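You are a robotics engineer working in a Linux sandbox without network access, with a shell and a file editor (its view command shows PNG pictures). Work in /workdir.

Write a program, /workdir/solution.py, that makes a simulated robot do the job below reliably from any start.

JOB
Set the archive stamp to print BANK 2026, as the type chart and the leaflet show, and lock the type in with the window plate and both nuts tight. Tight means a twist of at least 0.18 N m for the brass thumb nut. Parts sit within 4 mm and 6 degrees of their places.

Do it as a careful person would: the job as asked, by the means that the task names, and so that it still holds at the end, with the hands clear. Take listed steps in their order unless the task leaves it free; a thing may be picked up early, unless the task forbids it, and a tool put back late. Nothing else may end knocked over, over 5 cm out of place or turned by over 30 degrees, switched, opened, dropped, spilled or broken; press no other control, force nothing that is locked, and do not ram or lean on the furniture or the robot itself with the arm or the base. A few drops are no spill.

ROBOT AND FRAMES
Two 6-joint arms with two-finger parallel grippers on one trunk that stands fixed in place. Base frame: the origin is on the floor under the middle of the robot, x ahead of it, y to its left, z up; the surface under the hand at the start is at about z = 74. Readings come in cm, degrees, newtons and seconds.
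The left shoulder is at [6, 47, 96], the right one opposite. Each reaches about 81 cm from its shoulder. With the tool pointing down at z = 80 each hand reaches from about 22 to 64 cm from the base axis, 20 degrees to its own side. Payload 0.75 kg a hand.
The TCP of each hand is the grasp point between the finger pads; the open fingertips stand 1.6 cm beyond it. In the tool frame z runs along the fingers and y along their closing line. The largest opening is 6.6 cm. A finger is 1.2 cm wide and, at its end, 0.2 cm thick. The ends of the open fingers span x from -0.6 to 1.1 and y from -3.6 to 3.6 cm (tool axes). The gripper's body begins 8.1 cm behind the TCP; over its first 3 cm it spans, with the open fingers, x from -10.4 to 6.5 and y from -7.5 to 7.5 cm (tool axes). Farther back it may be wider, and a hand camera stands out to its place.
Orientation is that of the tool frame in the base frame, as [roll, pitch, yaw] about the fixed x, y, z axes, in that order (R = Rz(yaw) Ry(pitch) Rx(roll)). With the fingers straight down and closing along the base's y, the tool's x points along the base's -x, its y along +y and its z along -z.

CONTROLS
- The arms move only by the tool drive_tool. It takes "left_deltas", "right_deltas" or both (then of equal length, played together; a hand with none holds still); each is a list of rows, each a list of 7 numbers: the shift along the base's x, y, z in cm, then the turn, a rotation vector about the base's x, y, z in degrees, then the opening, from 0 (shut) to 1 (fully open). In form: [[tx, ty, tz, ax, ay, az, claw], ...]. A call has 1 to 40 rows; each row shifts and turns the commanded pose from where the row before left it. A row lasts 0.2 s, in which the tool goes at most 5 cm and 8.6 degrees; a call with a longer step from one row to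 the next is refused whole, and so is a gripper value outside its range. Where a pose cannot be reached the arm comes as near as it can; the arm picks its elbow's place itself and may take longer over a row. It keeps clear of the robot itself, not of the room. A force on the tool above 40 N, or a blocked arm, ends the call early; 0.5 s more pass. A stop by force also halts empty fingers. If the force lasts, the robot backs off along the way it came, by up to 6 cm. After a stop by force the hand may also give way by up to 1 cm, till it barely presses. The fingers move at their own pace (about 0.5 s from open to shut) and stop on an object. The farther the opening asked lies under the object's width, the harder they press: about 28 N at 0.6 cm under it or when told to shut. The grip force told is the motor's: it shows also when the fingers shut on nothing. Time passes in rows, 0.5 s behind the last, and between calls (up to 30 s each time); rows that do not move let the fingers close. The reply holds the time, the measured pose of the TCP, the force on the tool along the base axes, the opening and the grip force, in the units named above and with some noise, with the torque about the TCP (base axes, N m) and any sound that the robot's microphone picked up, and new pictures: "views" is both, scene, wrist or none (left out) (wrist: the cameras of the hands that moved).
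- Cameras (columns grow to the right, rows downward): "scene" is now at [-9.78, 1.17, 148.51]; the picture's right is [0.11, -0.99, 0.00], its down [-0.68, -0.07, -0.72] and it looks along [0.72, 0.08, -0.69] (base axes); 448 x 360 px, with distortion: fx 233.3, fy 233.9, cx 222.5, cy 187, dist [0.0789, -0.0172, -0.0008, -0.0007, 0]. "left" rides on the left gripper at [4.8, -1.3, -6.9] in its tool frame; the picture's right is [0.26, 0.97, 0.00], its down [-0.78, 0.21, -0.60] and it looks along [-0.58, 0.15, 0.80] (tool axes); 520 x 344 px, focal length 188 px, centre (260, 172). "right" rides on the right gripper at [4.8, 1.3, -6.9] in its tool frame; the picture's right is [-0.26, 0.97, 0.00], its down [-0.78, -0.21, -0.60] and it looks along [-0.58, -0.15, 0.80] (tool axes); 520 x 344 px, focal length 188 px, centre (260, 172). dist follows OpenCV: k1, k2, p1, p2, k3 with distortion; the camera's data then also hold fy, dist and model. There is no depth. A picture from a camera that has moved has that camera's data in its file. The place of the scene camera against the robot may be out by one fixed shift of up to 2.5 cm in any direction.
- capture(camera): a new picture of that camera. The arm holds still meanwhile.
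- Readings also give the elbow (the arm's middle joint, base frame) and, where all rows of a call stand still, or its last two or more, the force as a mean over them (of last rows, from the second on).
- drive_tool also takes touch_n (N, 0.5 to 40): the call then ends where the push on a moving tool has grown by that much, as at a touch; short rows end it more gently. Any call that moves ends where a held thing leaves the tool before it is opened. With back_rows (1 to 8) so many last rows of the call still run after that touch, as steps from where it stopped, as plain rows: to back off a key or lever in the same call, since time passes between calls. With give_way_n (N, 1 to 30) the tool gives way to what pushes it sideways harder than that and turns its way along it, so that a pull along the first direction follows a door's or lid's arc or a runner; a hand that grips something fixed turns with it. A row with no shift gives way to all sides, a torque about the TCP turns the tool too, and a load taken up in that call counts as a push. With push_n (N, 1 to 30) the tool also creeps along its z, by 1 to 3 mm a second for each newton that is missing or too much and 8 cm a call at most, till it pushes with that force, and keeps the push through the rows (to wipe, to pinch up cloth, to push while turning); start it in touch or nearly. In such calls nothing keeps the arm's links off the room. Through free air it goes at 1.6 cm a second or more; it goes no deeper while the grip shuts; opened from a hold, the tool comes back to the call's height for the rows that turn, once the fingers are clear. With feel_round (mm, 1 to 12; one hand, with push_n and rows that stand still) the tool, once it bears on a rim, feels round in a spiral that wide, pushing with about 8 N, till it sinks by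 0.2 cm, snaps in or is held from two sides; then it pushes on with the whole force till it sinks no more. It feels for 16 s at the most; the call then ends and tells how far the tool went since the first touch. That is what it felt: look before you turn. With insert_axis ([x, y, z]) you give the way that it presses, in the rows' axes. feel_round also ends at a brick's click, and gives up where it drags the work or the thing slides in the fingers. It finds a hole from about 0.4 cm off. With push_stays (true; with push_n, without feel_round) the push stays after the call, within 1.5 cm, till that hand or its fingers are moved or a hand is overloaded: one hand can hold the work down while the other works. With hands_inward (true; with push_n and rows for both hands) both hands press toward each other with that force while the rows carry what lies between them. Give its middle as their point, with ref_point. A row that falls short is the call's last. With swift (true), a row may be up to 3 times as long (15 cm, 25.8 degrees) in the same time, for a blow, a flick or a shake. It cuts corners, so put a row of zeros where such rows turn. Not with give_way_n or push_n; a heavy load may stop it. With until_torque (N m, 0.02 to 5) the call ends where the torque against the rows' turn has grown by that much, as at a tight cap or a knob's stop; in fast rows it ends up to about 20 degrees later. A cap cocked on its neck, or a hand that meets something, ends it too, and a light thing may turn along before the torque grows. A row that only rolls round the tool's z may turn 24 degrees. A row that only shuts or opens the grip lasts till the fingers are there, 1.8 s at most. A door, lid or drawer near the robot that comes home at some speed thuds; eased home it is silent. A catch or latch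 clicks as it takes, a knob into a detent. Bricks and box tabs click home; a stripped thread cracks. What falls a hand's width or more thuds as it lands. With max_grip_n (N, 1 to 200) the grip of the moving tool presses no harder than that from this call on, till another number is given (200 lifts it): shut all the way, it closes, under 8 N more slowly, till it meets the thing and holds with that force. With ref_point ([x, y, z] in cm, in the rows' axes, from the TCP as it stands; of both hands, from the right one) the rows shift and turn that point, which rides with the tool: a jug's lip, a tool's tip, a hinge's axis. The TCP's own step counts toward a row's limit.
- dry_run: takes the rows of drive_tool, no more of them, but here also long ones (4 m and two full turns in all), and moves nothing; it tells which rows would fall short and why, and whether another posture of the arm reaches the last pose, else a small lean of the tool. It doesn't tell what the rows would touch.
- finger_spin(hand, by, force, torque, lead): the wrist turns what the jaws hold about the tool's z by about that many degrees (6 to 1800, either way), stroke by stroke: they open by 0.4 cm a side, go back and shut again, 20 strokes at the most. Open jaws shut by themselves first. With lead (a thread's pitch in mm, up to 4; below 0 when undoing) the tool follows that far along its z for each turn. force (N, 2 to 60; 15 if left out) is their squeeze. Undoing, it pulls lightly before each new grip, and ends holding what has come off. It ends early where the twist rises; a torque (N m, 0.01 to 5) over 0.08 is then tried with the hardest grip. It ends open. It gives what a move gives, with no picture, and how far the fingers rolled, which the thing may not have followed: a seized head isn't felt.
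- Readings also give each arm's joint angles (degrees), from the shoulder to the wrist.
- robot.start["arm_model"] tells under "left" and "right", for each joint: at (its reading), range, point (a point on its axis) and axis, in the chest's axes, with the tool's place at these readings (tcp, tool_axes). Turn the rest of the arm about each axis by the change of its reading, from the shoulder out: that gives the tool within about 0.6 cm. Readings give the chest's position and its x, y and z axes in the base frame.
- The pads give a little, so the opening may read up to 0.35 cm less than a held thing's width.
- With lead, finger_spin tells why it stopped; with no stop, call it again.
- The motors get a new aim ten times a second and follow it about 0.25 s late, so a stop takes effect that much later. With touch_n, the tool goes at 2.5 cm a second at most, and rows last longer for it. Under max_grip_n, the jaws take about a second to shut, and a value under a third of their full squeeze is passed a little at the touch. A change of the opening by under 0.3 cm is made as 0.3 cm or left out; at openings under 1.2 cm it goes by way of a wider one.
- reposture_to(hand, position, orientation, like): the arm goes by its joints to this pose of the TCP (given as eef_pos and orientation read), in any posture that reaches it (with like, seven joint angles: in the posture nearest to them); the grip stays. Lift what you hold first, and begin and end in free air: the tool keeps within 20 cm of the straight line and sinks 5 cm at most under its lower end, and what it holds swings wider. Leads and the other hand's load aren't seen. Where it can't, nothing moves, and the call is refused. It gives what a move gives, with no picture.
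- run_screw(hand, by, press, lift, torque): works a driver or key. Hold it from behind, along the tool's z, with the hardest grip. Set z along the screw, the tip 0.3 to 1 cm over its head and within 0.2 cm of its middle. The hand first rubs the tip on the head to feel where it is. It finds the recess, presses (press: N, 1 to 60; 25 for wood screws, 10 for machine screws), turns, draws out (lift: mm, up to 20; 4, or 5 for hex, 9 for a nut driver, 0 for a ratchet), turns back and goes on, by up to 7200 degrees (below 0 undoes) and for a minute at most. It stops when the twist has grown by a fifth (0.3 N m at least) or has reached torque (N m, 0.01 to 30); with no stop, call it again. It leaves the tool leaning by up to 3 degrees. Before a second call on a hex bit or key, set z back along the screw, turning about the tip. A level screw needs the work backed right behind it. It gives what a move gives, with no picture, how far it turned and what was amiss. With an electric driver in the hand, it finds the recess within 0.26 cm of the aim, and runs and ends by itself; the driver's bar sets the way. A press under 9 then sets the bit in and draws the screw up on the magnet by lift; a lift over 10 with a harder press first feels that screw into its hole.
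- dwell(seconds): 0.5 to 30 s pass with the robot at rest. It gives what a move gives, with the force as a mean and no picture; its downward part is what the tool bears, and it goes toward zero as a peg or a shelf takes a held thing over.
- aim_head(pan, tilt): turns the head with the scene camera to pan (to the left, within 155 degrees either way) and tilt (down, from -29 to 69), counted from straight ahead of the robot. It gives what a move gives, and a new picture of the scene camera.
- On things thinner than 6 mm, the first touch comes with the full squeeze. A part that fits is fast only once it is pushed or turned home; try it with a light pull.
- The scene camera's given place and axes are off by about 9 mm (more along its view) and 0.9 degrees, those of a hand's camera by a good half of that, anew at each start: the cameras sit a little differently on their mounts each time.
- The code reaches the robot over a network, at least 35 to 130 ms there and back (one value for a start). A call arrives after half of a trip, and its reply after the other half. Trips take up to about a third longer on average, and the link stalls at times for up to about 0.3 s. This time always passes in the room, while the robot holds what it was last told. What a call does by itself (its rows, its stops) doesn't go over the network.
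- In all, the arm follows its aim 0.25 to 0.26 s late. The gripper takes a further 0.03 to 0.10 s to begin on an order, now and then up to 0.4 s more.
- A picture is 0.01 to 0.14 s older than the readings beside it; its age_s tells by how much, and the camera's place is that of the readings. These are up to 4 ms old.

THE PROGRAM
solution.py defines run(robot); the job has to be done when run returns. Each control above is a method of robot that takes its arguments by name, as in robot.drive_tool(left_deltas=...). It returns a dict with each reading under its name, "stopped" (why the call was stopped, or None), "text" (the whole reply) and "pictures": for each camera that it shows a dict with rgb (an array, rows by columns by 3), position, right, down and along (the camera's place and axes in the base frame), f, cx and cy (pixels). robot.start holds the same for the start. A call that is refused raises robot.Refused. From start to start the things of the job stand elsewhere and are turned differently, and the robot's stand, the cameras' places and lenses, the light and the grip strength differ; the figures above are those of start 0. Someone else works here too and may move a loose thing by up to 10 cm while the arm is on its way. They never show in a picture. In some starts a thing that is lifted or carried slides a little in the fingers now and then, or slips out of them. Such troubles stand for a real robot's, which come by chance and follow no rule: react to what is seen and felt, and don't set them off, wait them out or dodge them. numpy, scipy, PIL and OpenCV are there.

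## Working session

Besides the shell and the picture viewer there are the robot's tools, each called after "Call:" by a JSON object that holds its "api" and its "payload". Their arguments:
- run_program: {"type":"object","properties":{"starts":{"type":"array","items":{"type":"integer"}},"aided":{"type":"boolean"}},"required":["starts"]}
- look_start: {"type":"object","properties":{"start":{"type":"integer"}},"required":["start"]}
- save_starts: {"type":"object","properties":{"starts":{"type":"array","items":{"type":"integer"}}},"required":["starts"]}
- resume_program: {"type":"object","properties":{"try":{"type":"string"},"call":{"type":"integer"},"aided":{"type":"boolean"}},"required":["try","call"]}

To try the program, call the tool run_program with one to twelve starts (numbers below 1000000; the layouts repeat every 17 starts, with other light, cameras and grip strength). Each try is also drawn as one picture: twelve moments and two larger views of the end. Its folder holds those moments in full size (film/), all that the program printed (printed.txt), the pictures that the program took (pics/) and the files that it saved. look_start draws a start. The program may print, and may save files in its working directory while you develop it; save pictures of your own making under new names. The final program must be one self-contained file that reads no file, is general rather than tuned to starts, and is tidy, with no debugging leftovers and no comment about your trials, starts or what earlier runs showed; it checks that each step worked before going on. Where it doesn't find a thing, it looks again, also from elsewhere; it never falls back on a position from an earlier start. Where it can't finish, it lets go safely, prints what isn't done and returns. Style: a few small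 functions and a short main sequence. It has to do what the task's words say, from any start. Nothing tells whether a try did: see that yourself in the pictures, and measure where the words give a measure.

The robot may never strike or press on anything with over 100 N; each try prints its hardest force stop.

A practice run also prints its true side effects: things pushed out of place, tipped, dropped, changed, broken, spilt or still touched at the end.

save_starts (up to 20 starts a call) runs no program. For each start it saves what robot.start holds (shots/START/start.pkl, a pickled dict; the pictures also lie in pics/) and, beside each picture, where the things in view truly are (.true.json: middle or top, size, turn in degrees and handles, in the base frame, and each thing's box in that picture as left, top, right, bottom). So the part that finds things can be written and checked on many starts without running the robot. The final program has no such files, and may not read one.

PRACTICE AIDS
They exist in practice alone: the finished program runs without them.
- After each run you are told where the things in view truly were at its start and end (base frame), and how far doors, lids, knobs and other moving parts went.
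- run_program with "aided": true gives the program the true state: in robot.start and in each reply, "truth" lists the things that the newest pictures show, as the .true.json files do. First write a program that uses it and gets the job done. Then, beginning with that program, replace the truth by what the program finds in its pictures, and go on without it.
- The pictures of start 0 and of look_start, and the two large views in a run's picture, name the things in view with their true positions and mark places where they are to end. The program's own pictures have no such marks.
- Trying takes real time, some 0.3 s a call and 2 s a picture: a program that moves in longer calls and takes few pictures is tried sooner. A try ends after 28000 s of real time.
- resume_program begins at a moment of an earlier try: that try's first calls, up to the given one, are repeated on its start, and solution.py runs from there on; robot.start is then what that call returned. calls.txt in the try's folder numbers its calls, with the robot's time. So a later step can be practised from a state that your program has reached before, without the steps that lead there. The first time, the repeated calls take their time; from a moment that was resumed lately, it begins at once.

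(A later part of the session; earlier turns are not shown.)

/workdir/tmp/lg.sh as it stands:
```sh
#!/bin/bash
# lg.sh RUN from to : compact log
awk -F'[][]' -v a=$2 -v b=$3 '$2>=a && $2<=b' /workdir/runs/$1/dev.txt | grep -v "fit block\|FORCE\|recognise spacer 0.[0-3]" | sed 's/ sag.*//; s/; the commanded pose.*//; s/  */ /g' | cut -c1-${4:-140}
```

Call:
{"api": "run_program", "payload": {"starts": [106,107,108,109,110,111,112,113]}}

```text
start 106: the program ran to its end; ended at 1260 s after 682 calls; force stops 0; side effects: none; picture: runs/062_start106/film.png
truly, at the start (base frame, cm): letter b type middle [37.3, 27.4, 75.3], turned -61.0 degrees; letter a type middle [35.0, -12.7, 75.3], turned -122.0 degrees; letter n type middle [30.8, 43.6, 75.3], turned -87.0 degrees; letter k type middle [40.1, -12.0, 75.3], turned -94.0 degrees; type spacer middle [30.4, 20.7, 75.0], turned -122.0 degrees; figure two type middle [56.4, -4.0, 75.3], turned -111.0 degrees; figure nought type middle [53.3, 21.3, 75.3], turned -91.0 degrees; figure two type middle [51.6, 36.3, 75.3], turned -60.0 degrees; figure six type middle [54.1, -10.1, 75.3], turned -101.0 degrees; window plate middle [60.1, 33.9, 75.5], turned -91.0 degrees; brass thumb nut middle [61.6, -5.4, 74.5], turned 65.0 degrees; brass thumb nut middle [58.3, -17.9, 74.5], turned 117.0 degrees; stamp block middle [45.0, 10.0, 76.6], turned -90.0 degrees; letter x type middle [49.0, -16.5, 75.3], turned -97.0 degrees; figure five type middle [43.0, 36.5, 75.3], turned -86.0 degrees; plate rest middle [60.1, 33.9, 74.6], turned -91.0 degrees
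truly, at the end (base frame, cm): letter b type middle [44.9, 3.4, 78.3], turned -90.0 degrees; letter a type middle [44.9, 5.3, 78.3], turned -90.0 degrees; letter n type middle [44.9, 7.2, 78.3], turned -90.0 degrees; letter k type middle [44.9, 9.0, 78.3], turned -90.0 degrees; figure two type middle [44.9, 14.9, 78.3], turned -90.0 degrees; figure nought type middle [44.9, 13.3, 78.3], turned -90.0 degrees; figure two type middle [44.9, 11.7, 78.3], turned -90.0 degrees; figure six type middle [44.9, 16.5, 78.3], turned -90.0 degrees; window plate middle [44.9, 10.0, 78.0], turned -90.0 degrees; brass thumb nut middle [44.9, 21.3, 78.7], turned 27.0 degrees; brass thumb nut middle [44.9, -1.3, 78.7], turned 160.0 degrees; figure five type middle [43.0, 36.5, 75.3], turned -86.0 degrees; plate rest middle [60.1, 33.9, 74.6], turned -91.0 degrees; letter x type middle [49.0, -16.5, 75.3], turned -97.0 degrees; stamp block middle [44.9, 10.0, 76.6], turned -90.0 degrees
[187] Trouble: spacer does not go into the channel.
[200] Trouble: spacer does not go into the channel.
[316] Trouble: 2 did not lie in its place.
[431] Trouble: stopped in row 8 (left hand): the held thing left the tool; the commanded pose is now the measured one.
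[682] The stamp is set and locked.
[682] cpu 107 s, pictures 156

start 107: the program ran to its end; ended at 1084 s after 601 calls; force stops 0; side effects: none; picture: runs/062_start107/film.png
truly, at the start (base frame, cm): letter b type middle [48.4, 34.9, 75.3], turned -80.0 degrees; letter a type middle [54.4, -11.7, 75.3], turned -106.0 degrees; letter n type middle [32.9, 35.6, 75.3], turned -52.0 degrees; letter k type middle [38.1, -23.1, 75.3], turned -65.0 degrees; type spacer middle [32.1, 20.4, 75.0], turned -67.0 degrees; figure two type middle [36.1, -4.5, 75.3], turned -131.0 degrees; figure nought type middle [53.1, 33.5, 75.3], turned -96.0 degrees; figure two type middle [46.8, 40.2, 75.3], turned -92.0 degrees; figure six type middle [52.0, -1.9, 75.3], turned -93.0 degrees; window plate middle [60.3, 38.4, 75.5], turned -90.0 degrees; brass thumb nut middle [60.1, -12.5, 74.5], turned 68.0 degrees; brass thumb nut middle [66.2, -18.7, 74.5], turned 91.0 degrees; figure five type middle [43.0, 36.5, 75.3], turned -86.0 degrees; plate rest middle [60.3, 38.4, 74.6], turned -90.0 degrees; stamp block middle [45.0, 10.0, 76.6], turned -90.0 degrees; letter x type middle [49.0, -16.5, 75.3], turned -97.0 degrees
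truly, at the end (base frame, cm): letter b type middle [45.0, 3.5, 78.3], turned -90.0 degrees; letter a type middle [45.0, 5.3, 78.3], turned -90.0 degrees; letter n type middle [45.0, 7.2, 78.3], turned -90.0 degrees; letter k type middle [45.0, 9.0, 78.3], turned -90.0 degrees; figure two type middle [45.0, 14.9, 78.3], turned -90.0 degrees; figure nought type middle [45.0, 13.3, 78.3], turned -90.0 degrees; figure two type middle [45.0, 11.7, 78.3], turned -90.0 degrees; figure six type middle [45.0, 16.5, 78.3], turned -90.0 degrees; window plate middle [45.0, 10.1, 78.0], turned -90.0 degrees; brass thumb nut middle [45.1, 21.4, 78.7], turned -19.0 degrees; brass thumb nut middle [45.1, -1.2, 78.7], turned 112.0 degrees; figure five type middle [43.0, 36.5, 75.3], turned -86.0 degrees; plate rest middle [60.3, 38.4, 74.6], turned -90.0 degrees; letter x type middle [49.0, -16.5, 75.3], turned -97.0 degrees; stamp block middle [45.1, 10.1, 76.6], turned -90.0 degrees
[601] The stamp is set and locked.
[601] cpu 89 s, pictures 125

start 108: the program ran to its end; ended at 1189 s after 700 calls; force stops 0; side effects: none; picture: runs/062_start108/film.png
truly, at the start (base frame, cm): letter b type middle [51.1, 26.5, 75.3], turned -66.0 degrees; letter a type middle [56.3, 0.6, 75.3], turned -92.0 degrees; letter n type middle [35.1, 36.4, 75.3], turned -78.0 degrees; letter k type middle [49.4, -21.6, 75.3], turned -88.0 degrees; type spacer middle [36.3, 25.7, 75.0], turned -113.0 degrees; figure two type middle [41.2, -11.5, 75.3], turned -97.0 degrees; figure nought type middle [36.6, 31.8, 75.3], turned -115.0 degrees; figure two type middle [38.2, 45.7, 75.3], turned -73.0 degrees; figure six type middle [49.8, -12.0, 75.3], turned -108.0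 degrees; window plate middle [58.9, 36.3, 75.5], turned -85.0 degrees; brass thumb nut middle [62.5, -4.0, 74.5], turned 71.0 degrees; brass thumb nut middle [56.0, -13.9, 74.5], turned 67.0 degrees; stamp block middle [45.0, 10.0, 76.6], turned -90.0 degrees; letter x type middle [49.0, -16.5, 75.3], turned -97.0 degrees; figure five type middle [43.0, 36.5, 75.3], turned -86.0 degrees; plate rest middle [58.9, 36.3, 74.6], turned -85.0 degrees
truly, at the end (base frame, cm): letter b type middle [44.9, 3.3, 78.3], turned -90.0 degrees; letter a type middle [44.9, 5.2, 78.3], turned -90.0 degrees; letter n type middle [44.9, 7.1, 78.3], turned -90.0 degrees; letter k type middle [44.9, 8.9, 78.3], turned -90.0 degrees; figure two type middle [44.9, 14.8, 78.3], turned -90.0 degrees; figure nought type middle [44.9, 13.2, 78.3], turned -90.0 degrees; figure two type middle [44.9, 11.6, 78.3], turned -90.0 degrees; figure six type middle [45.0, 16.4, 78.3], turned -90.0 degrees; window plate middle [44.9, 10.0, 78.0], turned -90.0 degrees; brass thumb nut middle [45.0, 21.3, 78.7], turned -9.0 degrees; brass thumb nut middle [44.9, -1.3, 78.7], turned 107.0 degrees; figure five type middle [43.0, 36.5, 75.3], turned -86.0 degrees; plate rest middle [58.9, 36.3, 74.6], turned -85.0 degrees; letter x type middle [49.0, -16.5, 75.3], turned -97.0 degrees; stamp block middle [45.0, 10.0, 76.6], turned -90.0 degrees
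[76] Trouble: the fingers missed A.
[251] Trouble: 2 is no longer where it was.
[411] Trouble: the left hand is held back.
[700] The stamp is set and locked.
[700] cpu 101 s, pictures 167

start 109: the program ran to its end; ended at 1267 s after 719 calls; force stops 0; side effects: none; picture: runs/062_start109/film.png
truly, at the start (base frame, cm): letter b type middle [39.1, 40.6, 75.3], turned -72.0 degrees; letter a type middle [42.2, -10.6, 75.3], turned -83.0 degrees; letter n type middle [32.8, 29.9, 75.3], turned -63.0 degrees; letter k type middle [49.2, -26.7, 75.3], turned -117.0 degrees; type spacer middle [38.5, 30.4, 75.0], turned -59.0 degrees; figure two type middle [34.1, -17.0, 75.3], turned -113.0 degrees; figure nought type middle [53.3, 23.1, 75.3], turned -76.0 degrees; figure two type middle [52.2, 34.3, 75.3], turned -66.0 degrees; figure six type middle [50.0, -10.0, 75.3], turned -100.0 degrees; window plate middle [60.7, 27.0, 75.5], turned -96.0 degrees; brass thumb nut middle [57.6, -1.8, 74.5], turned 114.0 degrees; brass thumb nut middle [56.7, -23.9, 74.5], turned 71.0 degrees; stamp block middle [45.0, 10.0, 76.6], turned -90.0 degrees; letter x type middle [49.0, -16.5, 75.3], turned -97.0 degrees; figure five type middle [43.0, 36.5, 75.3], turned -86.0 degrees; plate rest middle [60.7, 27.0, 74.6], turned -96.0 degrees
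truly, at the end (base frame, cm): letter b type middle [45.0, 3.3, 78.3], turned -90.0 degrees; letter a type middle [45.0, 5.2, 78.3], turned -90.0 degrees; letter n type middle [45.0, 7.1, 78.3], turned -90.0 degrees; letter k type middle [45.0, 8.9, 78.3], turned -90.0 degrees; figure two type middle [45.0, 14.8, 78.3], turned -90.0 degrees; figure nought type middle [45.0, 13.2, 78.3], turned -90.0 degrees; figure two type middle [45.0, 11.6, 78.3], turned -90.0 degrees; figure six type middle [45.0, 16.4, 78.3], turned -90.0 degrees; window plate middle [45.0, 9.9, 78.0], turned -90.0 degrees; brass thumb nut middle [45.1, 21.2, 78.7], turned 23.0 degrees; brass thumb nut middle [45.0, -1.4, 78.7], turned 112.0 degrees; figure five type middle [43.0, 36.5, 75.3], turned -86.0 degrees; letter x type middle [49.0, -16.5, 75.3], turned -97.0 degrees; plate rest middle [60.7, 27.0, 74.6], turned -96.0 degrees; stamp block middle [45.0, 9.9, 76.6], turned -90.0 degrees
[74] Trouble: B did not lie in its place.
[253] Trouble: 0 is no longer where it was.
[450] Trouble: stopped in row 4 (right hand): the held thing left the tool; the commanded pose is now the measured one.
[719] The stamp is set and locked.
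[719] cpu 100 s, pictures 177

start 110: the program ran to its end; ended at 1097 s after 622 calls; force stops 0; side effects: none; picture: runs/062_start110/film.png
truly, at the start (base frame, cm): letter b type middle [36.9, 32.6, 75.3], turned -113.0 degrees; letter a type middle [31.8, -1.7, 75.3], turned -103.0 degrees; letter n type middle [30.4, 41.2, 75.3], turned -86.0 degrees; letter k type middle [41.0, -9.6, 75.3], turned -104.0 degrees; type spacer middle [34.0, 23.2, 75.0], turned -49.0 degrees; figure two type middle [39.8, -14.5, 75.3], turned -105.0 degrees; figure nought type middle [60.4, 17.9, 75.3], turned -51.0 degrees; figure two type middle [37.8, 38.3, 75.3], turned -70.0 degrees; figure six type middle [54.8, -4.1, 75.3], turned -120.0 degrees; window plate middle [57.2, 34.7, 75.5], turned -82.0 degrees; brass thumb nut middle [55.8, -12.6, 74.5], turned 75.0 degrees; brass thumb nut middle [57.6, -22.0, 74.5], turned 108.0 degrees; stamp block middle [45.0, 10.0, 76.6], turned -90.0 degrees; letter x type middle [49.0, -16.5, 75.3], turned -97.0 degrees; figure five type middle [43.0, 36.5, 75.3], turned -86.0 degrees; plate rest middle [57.2, 34.7, 74.6], turned -82.0 degrees
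truly, at the end (base frame, cm): letter b type middle [45.0, 3.5, 78.3], turned -90.0 degrees; letter a type middle [45.0, 5.3, 78.3], turned -90.0 degrees; letter n type middle [45.0, 7.2, 78.3], turned -91.0 degrees; letter k type middle [45.0, 9.1, 78.3], turned -90.0 degrees; figure two type middle [45.0, 15.0, 78.3], turned -90.0 degrees; figure nought type middle [45.0, 13.4, 78.3], turned -90.0 degrees; figure two type middle [45.0, 11.8, 78.3], turned -90.0 degrees; figure six type middle [45.0, 16.6, 78.3], turned -90.0 degrees; window plate middle [45.0, 10.1, 78.0], turned -90.0 degrees; brass thumb nut middle [45.1, 21.3, 78.7], turned -6.0 degrees; brass thumb nut middle [44.9, -1.3, 78.7], turned 148.0 degrees; figure five type middle [43.0, 36.5, 75.3], turned -86.0 degrees; plate rest middle [57.2, 34.7, 74.6], turned -82.0 degrees; letter x type middle [49.0, -16.5, 75.3], turned -97.0 degrees; stamp block middle [45.0, 10.0, 76.6], turned -90.0 degrees; leaflet middle [76.0, 38.5, 87.3], turned -85.0 degrees
[255] Trouble: 2 is not in the fingers as it should be.
[303] Trouble: 6 does not go into the channel.
[315] Trouble: 6 does not go into the channel.
[622] The stamp is set and locked.
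[622] cpu 101 s, pictures 132

start 111: the program ran to its end; ended at 1115 s after 625 calls; force stops 1, the hardest at 40 N; side effects: none; picture: runs/062_start111/film.png
truly, at the start (base frame, cm): letter b type middle [49.0, 36.4, 75.3], turned -85.0 degrees; letter a type middle [30.3, 2.8, 75.3], turned -122.0 degrees; letter n type middle [33.9, 45.1, 75.3], turned -48.0 degrees; letter k type middle [42.7, -22.8, 75.3], turned -105.0 degrees; type spacer middle [33.9, 18.3, 75.0], turned -119.0 degrees; figure two type middle [36.7, -4.5, 75.3], turned -75.0 degrees; figure nought type middle [53.9, 29.9, 75.3], turned -72.0 degrees; figure two type middle [48.9, 30.9, 75.3], turned -91.0 degrees; figure six type middle [47.3, -9.2, 75.3], turned -67.0 degrees; window plate middle [60.6, 26.2, 75.5], turned -88.0 degrees; brass thumb nut middle [59.3, -4.4, 74.5], turned 85.0 degrees; brass thumb nut middle [67.4, -10.4, 74.5], turned 56.0 degrees; stamp block middle [45.0, 10.0, 76.6], turned -90.0 degrees; figure five type middle [43.0, 36.5, 75.3], turned -86.0 degrees; letter x type middle [49.0, -16.5, 75.3], turned -97.0 degrees; plate rest middle [60.6, 26.2, 74.6], turned -88.0 degrees
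truly, at the end (base frame, cm): letter b type middle [44.9, 3.5, 78.3], turned -90.0 degrees; letter a type middle [44.9, 5.3, 78.3], turned -90.0 degrees; letter n type middle [44.9, 7.2, 78.3], turned -90.0 degrees; letter k type middle [45.0, 9.0, 78.3], turned -90.0 degrees; figure two type middle [45.0, 14.9, 78.3], turned -90.0 degrees; figure nought type middle [45.0, 13.3, 78.3], turned -90.0 degrees; figure two type middle [45.0, 11.7, 78.3], turned -90.0 degrees; figure six type middle [45.0, 16.5, 78.3], turned -90.0 degrees; window plate middle [44.9, 10.1, 78.0], turned -90.0 degrees; brass thumb nut middle [45.0, 21.4, 78.7], turned 1.0 degrees; brass thumb nut middle [45.0, -1.2, 78.7], turned 54.0 degrees; figure five type middle [43.0, 36.5, 75.3], turned -86.0 degrees; letter x type middle [49.0, -16.5, 75.3], turned -97.0 degrees; plate rest middle [60.6, 26.2, 74.6], turned -88.0 degrees; stamp block middle [45.0, 10.1, 76.6], turned -90.0 degrees
[531] Trouble: stopped in row 2 (right hand): the force on the tool passed its limit at 40 N (the readings are from after the stop); the commanded pose is now the measured one.
[625] The stamp is set and locked.
[625] cpu 90 s, pictures 144

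start 112: the program ran to its end; ended at 1065 s after 586 calls; force stops 0; side effects: none; picture: runs/062_start112/film.png
truly, at the start (base frame, cm): letter b type middle [48.8, 36.4, 75.3], turned -120.0 degrees; letter a type middle [30.3, -8.2, 75.3], turned -102.0 degrees; letter n type middle [35.3, 44.3, 75.3], turned -64.0 degrees; letter k type middle [38.1, -17.7, 75.3], turned -94.0 degrees; type spacer middle [32.7, 18.3, 75.0], turned -79.0 degrees; figure two type middle [43.0, -20.1, 75.3], turned -107.0 degrees; figure nought type middle [38.2, 27.2, 75.3], turned -92.0 degrees; figure two type middle [59.3, 41.1, 75.3], turned -73.0 degrees; figure six type middle [42.3, -11.3, 75.3], turned -74.0 degrees; window plate middle [56.0, 25.1, 75.5], turned -94.0 degrees; brass thumb nut middle [53.0, 0.0, 74.5], turned 109.0 degrees; brass thumb nut middle [58.2, -22.4, 74.5], turned 98.0 degrees; figure five type middle [43.0, 36.5, 75.3], turned -86.0 degrees; stamp block middle [45.0, 10.0, 76.6], turned -90.0 degrees; plate rest middle [56.0, 25.1, 74.6], turned -94.0 degrees; letter x type middle [49.0, -16.5, 75.3], turned -97.0 degrees
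truly, at the end (base frame, cm): letter b type middle [45.1, 3.5, 78.3], turned -90.0 degrees; letter a type middle [45.0, 5.3, 78.3], turned -90.0 degrees; letter n type middle [45.0, 7.2, 78.3], turned -90.0 degrees; letter k type middle [45.0, 9.0, 78.3], turned -90.0 degrees; figure two type middle [45.0, 14.9, 78.3], turned -90.0 degrees; figure nought type middle [45.1, 13.3, 78.3], turned -90.0 degrees; figure two type middle [45.1, 11.7, 78.3], turned -90.0 degrees; figure six type middle [45.1, 16.5, 78.3], turned -90.0 degrees; window plate middle [45.1, 10.0, 78.0], turned -90.0 degrees; brass thumb nut middle [45.1, 21.4, 78.7], turned 104.0 degrees; brass thumb nut middle [45.0, -1.2, 78.7], turned 123.0 degrees; figure five type middle [43.0, 36.5, 75.3], turned -86.0 degrees; plate rest middle [56.0, 25.1, 74.6], turned -94.0 degrees; letter x type middle [49.0, -16.5, 75.3], turned -97.0 degrees; stamp block middle [45.1, 10.1, 76.6], turned -90.0 degrees
[586] The stamp is set and locked.
[586] cpu 87 s, pictures 122

start 113: the program ran to its end; ended at 1024 s after 567 calls; force stops 0; side effects: none; picture: runs/062_start113/film.png
truly, at the start (base frame, cm): letter b type middle [48.1, 36.4, 75.3], turned -86.0 degrees; letter a type middle [29.6, 0.2, 75.3], turned -66.0 degrees; letter n type middle [34.2, 33.6, 75.3], turned -56.0 degrees; letter k type middle [58.2, -21.8, 75.3], turned -125.0 degrees; type spacer middle [40.0, 29.8, 75.0], turned -89.0 degrees; figure two type middle [34.7, -15.5, 75.3], turned -102.0 degrees; figure nought type middle [48.6, 32.5, 75.3], turned -95.0 degrees; figure two type middle [39.9, 46.5, 75.3], turned -118.0 degrees; figure six type middle [41.9, -9.0, 75.3], turned -102.0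 degrees; window plate middle [56.7, 33.7, 75.5], turned -96.0 degrees; brass thumb nut middle [53.5, -3.9, 74.5], turned 110.0 degrees; brass thumb nut middle [67.7, -12.5, 74.5], turned 126.0 degrees; stamp block middle [45.0, 10.0, 76.6], turned -90.0 degrees; figure five type middle [43.0, 36.5, 75.3], turned -86.0 degrees; letter x type middle [49.0, -16.5, 75.3], turned -97.0 degrees; plate rest middle [56.7, 33.7, 74.6], turned -96.0 degrees
truly, at the end (base frame, cm): letter b type middle [44.9, 3.4, 78.3], turned -90.0 degrees; letter a type middle [45.0, 5.2, 78.3], turned -90.0 degrees; letter n type middle [45.0, 7.1, 78.3], turned -90.0 degrees; letter k type middle [45.0, 8.9, 78.3], turned -91.0 degrees; figure two type middle [45.0, 14.8, 78.3], turned -91.0 degrees; figure nought type middle [45.0, 13.2, 78.3], turned -91.0 degrees; figure two type middle [45.0, 11.6, 78.3], turned -91.0 degrees; figure six type middle [45.0, 16.4, 78.3], turned -91.0 degrees; window plate middle [45.0, 10.0, 78.0], turned -90.0 degrees; brass thumb nut middle [45.1, 21.3, 78.7], turned 109.0 degrees; brass thumb nut middle [44.9, -1.3, 78.7], turned 127.0 degrees; figure five type middle [43.0, 36.5, 75.3], turned -86.0 degrees; plate rest middle [56.7, 33.7, 74.6], turned -96.0 degrees; letter x type middle [49.0, -16.5, 75.3], turned -97.0 degrees; stamp block middle [45.0, 10.0, 76.6], turned -90.0 degrees
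[567] The stamp is set and locked.
[567] cpu 90 s, pictures 122
```

```bash
cd /workdir; cp -r src src_v5; for r in runs/062_start*; do echo $r; grep -h "wring" $r/dev.txt | sed 's/  */ /g' | tr '\n' ' ' | cut -c1-600; echo; grep -h "thread" $r/dev.txt | awk '{printf "%s ", $0}' | grep -o "rise [-0-9.]*" | tr '\n' ' '; grep -h "SET plate" $r/dev.txt; done
```

```text
runs/062_start106
[552] wring [0.27 0.37] 32.7 [558] wring [0.21 0.30] 33.1 [643] wring [0.18 0.21 0.28 0.35] 33.3 [650] wring [0.35] 33.3 [668] wring [0.07 0.25 0.40] 32.8 [675] wring [0.20 0.21 0.31] 32.8 

rise 0.26 rise -0.01 [403] SET plate 0.95 [-0.04 -0.13 0.18 0.15 0.12 0.40]
runs/062_start107
[435] wring [0.23 0.11 0.08 0.15 0.26 0.37] 21.0 [446] wring [0.29 0.17 0.11 0.09 0.26 0.35] 20.8 [554] wring [0.19 0.23 0.25 0.26 0.05 0.14 0.23 0.23] 21.0 [562] wring [0.14 0.14 0.32] 21.2 [583] wring [0.23 0.19 0.11 0.07 0.25 0.34] 20.7 [594] wring [0.28 0.22 0.17 0.07 0.15 0.27 0.32] 20.8 

rise 0.35 rise 0.01 [333] SET plate 0.96 [0.00 -0.06 -0.04 0.97 0.18 0.39]
runs/062_start108
[561] wring [0.14 0.03 0.21 0.44] 32.8 [569] wring [0.10 0.14 0.17 0.43] 32.6 [657] wring [0.04 0.17 0.28 0.30] 33.5 [665] wring [0.20 0.07 0.14 0.41] 33.3 [685] wring [0.11 0.05 0.21 0.33] 32.8 [693] wring [0.21 0.02 0.20 0.31] 33.4 

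rise 0.16 rise 0.42 [457] SET plate 0.96 [-0.04 -0.04 -0.07 0.55 0.39 0.37]
runs/062_start109
[591] wring [0.02 0.17 0.45] 32.8 [598] wring [0.05 0.11 0.32] 33.2 [681] wring [0.33] 32.9 [686] wring [0.30] 33.1 [704] wring [0.12 0.20 0.47] 32.5 [712] wring [0.12 0.18 0.26 0.35] 33.1 

rise 0.20 rise 0.35 [438] SET plate 0.93 [-0.04 0.04 0.08 0.15 0.16 0.18]
runs/062_start110
[468] wring [0.22 0.35] 32.8 [473] wring [0.30] 32.8 [561] wring [0.37] 33.0 [567] wring [0.41] 32.8 [590] wring [0.10 0.15 0.10 0.16 0.16 0.11 0.15 0.14] 32.7 [606] wring [0.11 0.27 0.36] 33.2 [615] wring [0.22 0.23 0.47] 32.9 

rise 0.20 rise 0.50 [376] SET plate 0.92 [0.03 -0.40 0.12 1.65 0.17 0.67]
runs/062_start111
[419] wring [0.28 0.42] 33.0 [425] wring [0.26 0.38] 33.2 [589] wring [0.29 0.47] 32.9 [596] wring [0.11 0.39] 33.2 [612] wring [0.16 0.32] 33.4 [618] wring [0.18 0.34] 33.2 

rise 0.39 rise 0.30 [325] SET plate 0.97 [0.06 0.01 -0.01 0.14 0.04 0.10]
runs/062_start112
[443] wring [0.10 -0.01 0.26 0.25 0.29] 22.9 [452] wring [0.10 0.15 0.11 0.27 0.34] 22.8 [542] wring [0.29 0.26 0.10 0.21 0.25 0.03 0.09] 22.9 [549] wring [0.29] 23.3 [570] wring [0.17 0.17 0.11 0.28 0.38] 22.8 [579] wring [0.20 0.12 0.08 0.09 0.31] 22.5 

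rise 0.19 rise 0.10 [340] SET plate 0.95 [0.05 0.01 -0.01 -0.09 0.08 0.01]
runs/062_start113
[415] wring [0.18 0.21 0.31] 22.3 [422] wring [0.10 0.08 0.30] 21.6 [524] wring [0.10 0.10 0.13 0.24 0.34] 21.6 [533] wring [0.23 0.18 0.12 0.15 0.33] 22.0 [552] wring [0.11 0.09 0.25 0.30] 22.5 [560] wring [0.25 0.15 0.12 0.30] 21.7 

rise 0.26 rise 0.05 [322] SET plate 0.94 [-0.07 -0.27 -0.04 1.59 0.19 0.72]
```

```bash
cd /workdir && tmp/lg.sh 062_start106 168 222 130 | grep -v "recognise\|error" ; echo ......; tmp/lg.sh 062_start106 304 334 130 | grep -v "recognise\|error"
```

```text
[168] grip 3.4699999999999998 3.47
[169] l to [44.27 9.53 83.90] off [0.01 0.09 -0.21 0.49 0.20 0.22] w 3.47
[170] fit K 0.88 [-0.03 0.43 0.03 -0.96 0.83 0.54]
[170] fit K 0.88 [0.01 0.36 -0.19 -0.14 0.43 0.38]
[170] fit K 0.15 [-0.02 0.23 0.01 -0.29 -0.77 -1.25]
[170] fit K 0.38 [0.13 0.52 -0.16 -0.13 -0.93 -1.39]
[170] fit K 0.28 [-0.19 0.37 -0.23 0.21 1.15 0.58]
[170] fit K 0.22 [0.01 -0.00 -0.10 -0.85 1.10 0.62]
[170] SET K 0.94 [-0.03 0.43 0.03 -0.95 0.83 0.54]
[170] CHECKPOINT 4
[171] l to [30.30 20.27 84.10] off [-0.04 -0.13 0.24 -0.14 -0.53 -0.33] w 3.77
[172] fit spacer 0.70 [-0.01 -0.07 0.05 1.35 -0.10 -0.17]
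[173] l to [29.84 20.97 80.10] off [0.02 0.01 0.05 -0.02 0.48 -0.11] w 3.77
[174] fit spacer 0.68 [0.05 0.23 -0.13 1.44 0.04 0.03]
[175] l to [30.00 21.15 76.60] off [0.01 -0.11 -0.07 -0.11 -0.21 0.00] w 3.77
[176] grip 0 2.07
[177] l to [29.98 21.07 79.99] off [0.05 -0.07 0.24 -0.24 -0.44 0.10] w 2.07
[178] l to [44.15 8.43 84.51] off [-0.05 0.18 -0.40 0.54 0.66 -0.04] w 2.07
[179] fit spacer 0.12 [0.00 0.08 -0.00 -0.00 0.00 -0.00]
[180] l to [44.15 11.35 81.01] off [0.09 0.07 0.11 -0.27 -0.10 0.34] w 2.07
[181] fit spacer 0.68 [-0.00 0.08 -0.00 -0.01 0.00 0.00]
[182] l to [44.15 11.27 80.81] off [-0.18 0.02 -0.07 0.18 -0.14 -0.39] w 2.07
[182] type [0.40 0.70 1.10 10.00] [0.23 0.72 1.03]
[183] l to [44.15 11.27 79.46] off [0.02 -0.20 0.79 -0.43 -0.23 -0.11] w 2.07
[183] type [0.40 0.70 -0.25 10.00] [0.43 0.48 0.54]
[184] l to [42.95 11.27 80.06] off [0.73 0.14 0.38 -0.66 -1.22 0.42] w 2.07
[184] type [-0.80 0.70 0.34 10.00] [-0.02 0.82 0.73]
[185] l to [43.60 11.27 79.24] off [0.53 0.02 0.73 -0.52 -1.33 0.08] w 2.07
[185] type [-0.60 0.70 -0.25 0.00] [-0.02 0.69 0.48]
[186] l to [44.20 10.07 79.39] off [0.07 0.02 0.53 -0.42 -0.33 0.05] w 2.07
[186] type [0.00 -0.50 -0.10 0.00] [0.09 -0.50 0.43]
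[187] l to [44.20 10.27 78.99] off [0.09 -0.22 0.91 -0.31 -0.53 -0.14] w 2.07
[187] above 0.41
[187] Trouble: spacer does not go into the channel.
[188] l to [44.29 10.05 83.90] off [-0.12 0.14 -0.29 0.10 -0.00 0.00] w 2.07
[189] grip 5.279999999999999 5.27
[190] l to [44.15 8.27 84.51] off [-0.05 -0.07 -0.10 0.18 0.07 -0.19] w 2.07
[191] fit spacer 0.63 [-0.00 0.05 -0.00 -0.00 0.00 0.00]
[192] l to [44.15 11.22 81.01] off [-0.14 -0.05 0.06 -0.13 -0.27 -0.30] w 2.07
[193] l to [44.15 11.22 81.01] off [0.06 -0.03 0.04 -0.04 -0.07 0.09] w 2.07
[194] fit spacer 0.65 [0.00 0.00 -0.00 -0.00 0.00 0.00]
[195] l to [44.15 11.22 80.81] off [0.04 0.01 -0.00 0.02 0.31 0.25] w 2.07
[195] type [0.40 0.70 1.10 10.00] [0.43 0.71 1.10]
[196] l to [44.15 11.22 79.46] off [0.18 -0.12 0.90 -0.29 -0.09 0.45] w 2.07
[196] type [0.40 0.70 -0.25 10.00] [0.58 0.57 0.65]
[197] l to [42.95 11.22 80.16] off [0.76 0.24 0.31 -0.20 -0.69 0.47] w 2.07
[197] type [-0.80 0.70 0.45 10.00] [-0.01 0.94 0.76]
[198] l to [43.60 11.22 79.24] off [0.61 0.13 0.74 -0.28 -0.70 0.43] w 2.07
[198] type [-0.60 0.70 -0.25 0.00] [0.04 0.81 0.49]
[199] l to [44.20 10.02 79.39] off [0.09 0.12 0.60 0.03 0.10 0.31] w 2.07
[199] type [0.00 -0.50 -0.10 0.00] [0.08 -0.38 0.50]
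[200] l to [44.20 10.22 78.99] off [0.10 -0.09 0.97 -0.26 0.20 -0.01] w 2.07
[200] above 0.47
[200] Trouble: spacer does not go into the channel.
[201] l to [44.30 10.13 83.96] off [0.07 -0.00 -0.09 0.41 0.20 -0.19] w 2.07
[202] grip 6.6 6.6
[203] l to [32.99 0.92 77.99] off [0.10 -0.05 0.14 -0.07 0.21 -0.02] w 2.07
[204] fit spacer 0.57 [0.00 0.02 -0.00 -0.00 0.00 0.00]
[205] l to [32.99 0.89 75.99] off [0.15 -0.10 1.03 -0.77 -0.29 0.05] w 2.07
[207] grip 3.87 3.88
[208] l to [33.02 0.88 80.90] off [-0.05 0.18 -0.21 0.09 0.20 0.20] w 3.88
[209] l to [33.17 1.03 84.10] off [-0.05 0.22 -0.30 0.45 0.17 0.15] w 3.88
[210] fit spacer 0.85 [0.01 -0.01 0.25 0.02 -0.09 0.26]
[211] l to [33.00 0.88 80.10] off [0.03 -0.13 0.04 -0.50 -0.34 0.33] w 3.88
[212] fit spacer 0.79 [0.09 0.08 0.05 -0.15 0.12 0.00]
[213] l to [33.10 0.96 76.60] off [0.08 0.03 0.11 -0.04 0.04 0.14] w 3.88
[214] grip 0 2.07
[215] l to [33.17 1.00 80.16] off [-0.04 0.05 -0.14 0.21 0.20 -0.19] w 2.07
[216] l to [44.13 8.55 84.67] off [-0.05 0.00 0.16 0.03 0.21 -0.05] w 2.07
[217] fit spacer 0.72 [-0.00 -0.04 0.00 0.01 -0.00 -0.00]
[218] l to [44.13 11.59 81.17] off [0.08 -0.15 0.04 -0.06 -0.36 -0.06] w 2.07
[219] l to [44.13 11.59 81.17] off [-0.03 0.00 -0.09 -0.15 0.34 -0.09] w 2.07
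[220] fit spacer 0.76 [-0.00 -0.05 0.00 0.00 0.00 0.00]
[221] l to [44.13 11.64 80.96] off [0.01 -0.09 0.04 -0.11 -0.18 -0.23] w 2.07
[221] type [0.40 0.70 1.10 10.00] [0.42 0.60 1.14]
[222] l to [44.13 11.64 79.61] off [0.05 -0.05 0.54 -0.23 -0.28 0.27] w 2.07
[222] type [0.40 0.70 -0.25 10.00] [0.47 0.64 0.30]
......
[304] l to [42.88 15.92 80.46] off [0.74 0.28 0.37 -0.63 -1.08 0.36] w 2.07
[304] type [-0.80 0.70 0.02 10.00] [0.00 0.95 0.40]
[305] l to [43.66 15.92 79.97] off [0.53 0.15 0.41 -0.44 -0.95 0.06] w 2.07
[305] type [-0.60 0.70 -0.25 0.00] [-0.02 0.82 0.16]
[306] l to [44.25 14.72 80.12] off [0.17 0.76 0.25 0.34 0.13 0.58] w 2.07
[306] type [0.00 -0.50 -0.10 0.00] [0.17 0.28 0.15]
[307] l to [44.26 14.92 79.72] off [0.19 0.51 0.64 0.35 0.14 0.38] w 2.07
[307] above 0.14
[309] grip 3.4699999999999998 3.47
[310] l to [44.44 15.73 83.88] off [0.01 -0.08 0.06 -0.01 -0.40 0.24] w 3.47
[311] fit 2 0.89 [-0.01 0.57 0.00 -0.75 1.02 0.45]
[311] fit 2 0.89 [-0.10 0.38 -0.07 0.69 0.79 0.10]
[311] fit 2 0.16 [0.03 0.05 -0.06 -0.15 0.13 0.70]
[311] fit 2 0.34 [0.03 0.54 0.11 0.30 4.25 -0.29]
[311] fit 2 0.26 [-0.14 -0.03 -0.10 -0.52 2.29 0.88]
[311] fit 2 0.20 [-0.02 0.06 0.01 -0.67 0.37 0.25]
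[311] SET 2 0.89 [-0.01 0.57 0.00 -0.75 1.02 0.45]
[312] l to [44.26 15.49 83.90] off [0.02 0.17 -0.12 -0.41 0.03 -0.16] w 3.47
[314] l to [44.26 15.49 79.90] off [0.07 0.06 0.00 -0.08 -0.04 -0.17] w 3.47
[315] grip 0 2.07
[316] l to [44.31 15.54 83.37] off [0.02 -0.06 -0.00 -0.10 0.10 -0.10] w 2.07
[316] Trouble: 2 did not lie in its place.
[317] grip 5.279999999999999 5.27
[318] l to [44.04 12.73 84.87] off [-0.03 -0.00 0.08 0.16 0.03 -0.09] w 2.07
[319] fit 2 0.81 [-0.02 -0.18 -0.31 0.53 -0.16 -0.28]
[320] l to [44.02 15.95 81.67] off [-0.07 0.13 -0.03 -0.26 -0.14 0.31] w 2.07
[321] l to [44.02 15.95 81.67] off [0.04 0.05 -0.10 0.15 0.17 0.02] w 2.07
[322] fit 2 0.79 [-0.02 0.08 0.08 0.75 -0.13 -0.20]
[323] l to [44.06 15.91 81.39] off [-0.06 -0.08 -0.03 0.27 0.19 0.00] w 2.07
[323] type [0.40 0.70 1.10 10.00] [0.33 0.64 1.07]
[324] l to [44.06 15.91 80.04] off [0.01 -0.12 0.41 0.07 -0.11 0.00] w 2.07
[324] type [0.40 0.70 -0.25 10.00] [0.42 0.59 0.16]
[325] l to [42.86 15.91 80.25] off [0.64 -0.18 0.51 -0.35 -0.82 0.51] w 2.07
[325] type [-0.80 0.70 -0.04 10.00] [-0.11 0.50 0.48]
[326] l to [43.61 15.91 79.83] off [0.41 -0.41 0.80 -0.49 -1.02 -0.11] w 2.07
[326] type [-0.60 0.70 -0.25 0.00] [-0.14 0.26 0.56]
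[327] l to [44.21 14.71 79.98] off [-0.07 0.00 0.22 0.29 -0.03 0.19] w 2.07
[327] type [0.00 -0.50 -0.10 0.00] [-0.07 -0.48 0.12]
[328] l to [44.21 14.91 79.58] off [-0.01 -0.20 0.58 -0.01 -0.03 0.17] w 2.07
[328] above 0.08
[330] grip 3.4699999999999998 3.47
[331] l to [44.17 14.81 83.90] off [0.04 0.01 0.11 0.11 0.20 -0.20] w 3.47
[332] fit 2 0.90 [-0.02 -0.03 0.05 -0.67 1.26 -0.27]
[332] fit 2 0.40 [0.01 0.20 -0.05 -0.57 3.92 0.14]
[332] fit 2 0.26 [0.14 0.06 -0.10 -1.06 0.19 1.20]
[332] fit 2 0.55 [-0.01 0.25 0.21 0.22 4.04 -0.67]
[332] fit 2 0.86 [-0.27 0.03 -0.11 -0.48 11.76 1.33]
[332] fit 2 0.29 [-0.18 0.06 -0.02 -2.18 2.93 -0.37]
[332] SET 2 0.96 [-0.02 -0.03 0.05 -0.67 1.26 -0.27]
[332] CHECKPOINT 8
[333] l to [32.00 47.01 91.00] off [0.18 -0.20 0.57 0.09 -1.61 -0.24] w 3.47
[334] r to [54.11 -12.09 84.30] off [-0.47 -0.11 -1.02 -0.80 0.97 -0.07] w 3.77
```

```bash
cd /workdir && ls && wc -l src/*.py && cat mk.sh && ls runs | tail -5
```

```text
__pycache__
dev
mk.sh
pics
res.sh
runs
shots
solution.py
src
src_v1
src_v2
src_v3
src_v4
src_v5
start0
tmp
   58 src/a_geo.py
  142 src/b_models.py
  210 src/c_vision.py
  103 src/c_where.py
  195 src/d_arm.py
  110 src/e_bench.py
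  138 src/f_handle.py
  130 src/g_job.py
  142 src/h_nut.py
   53 src/i_main.py
 1281 total
#!/bin/bash
# mk.sh [dev main]: build solution.py
cd /workdir
if [ -z "$1" ]; then cat src/*.py > solution.py; else cat src/*.py dev/log.py "$@" > solution.py; fi
python -m py_compile solution.py
062_start109
062_start110
062_start111
062_start112
062_start113
```

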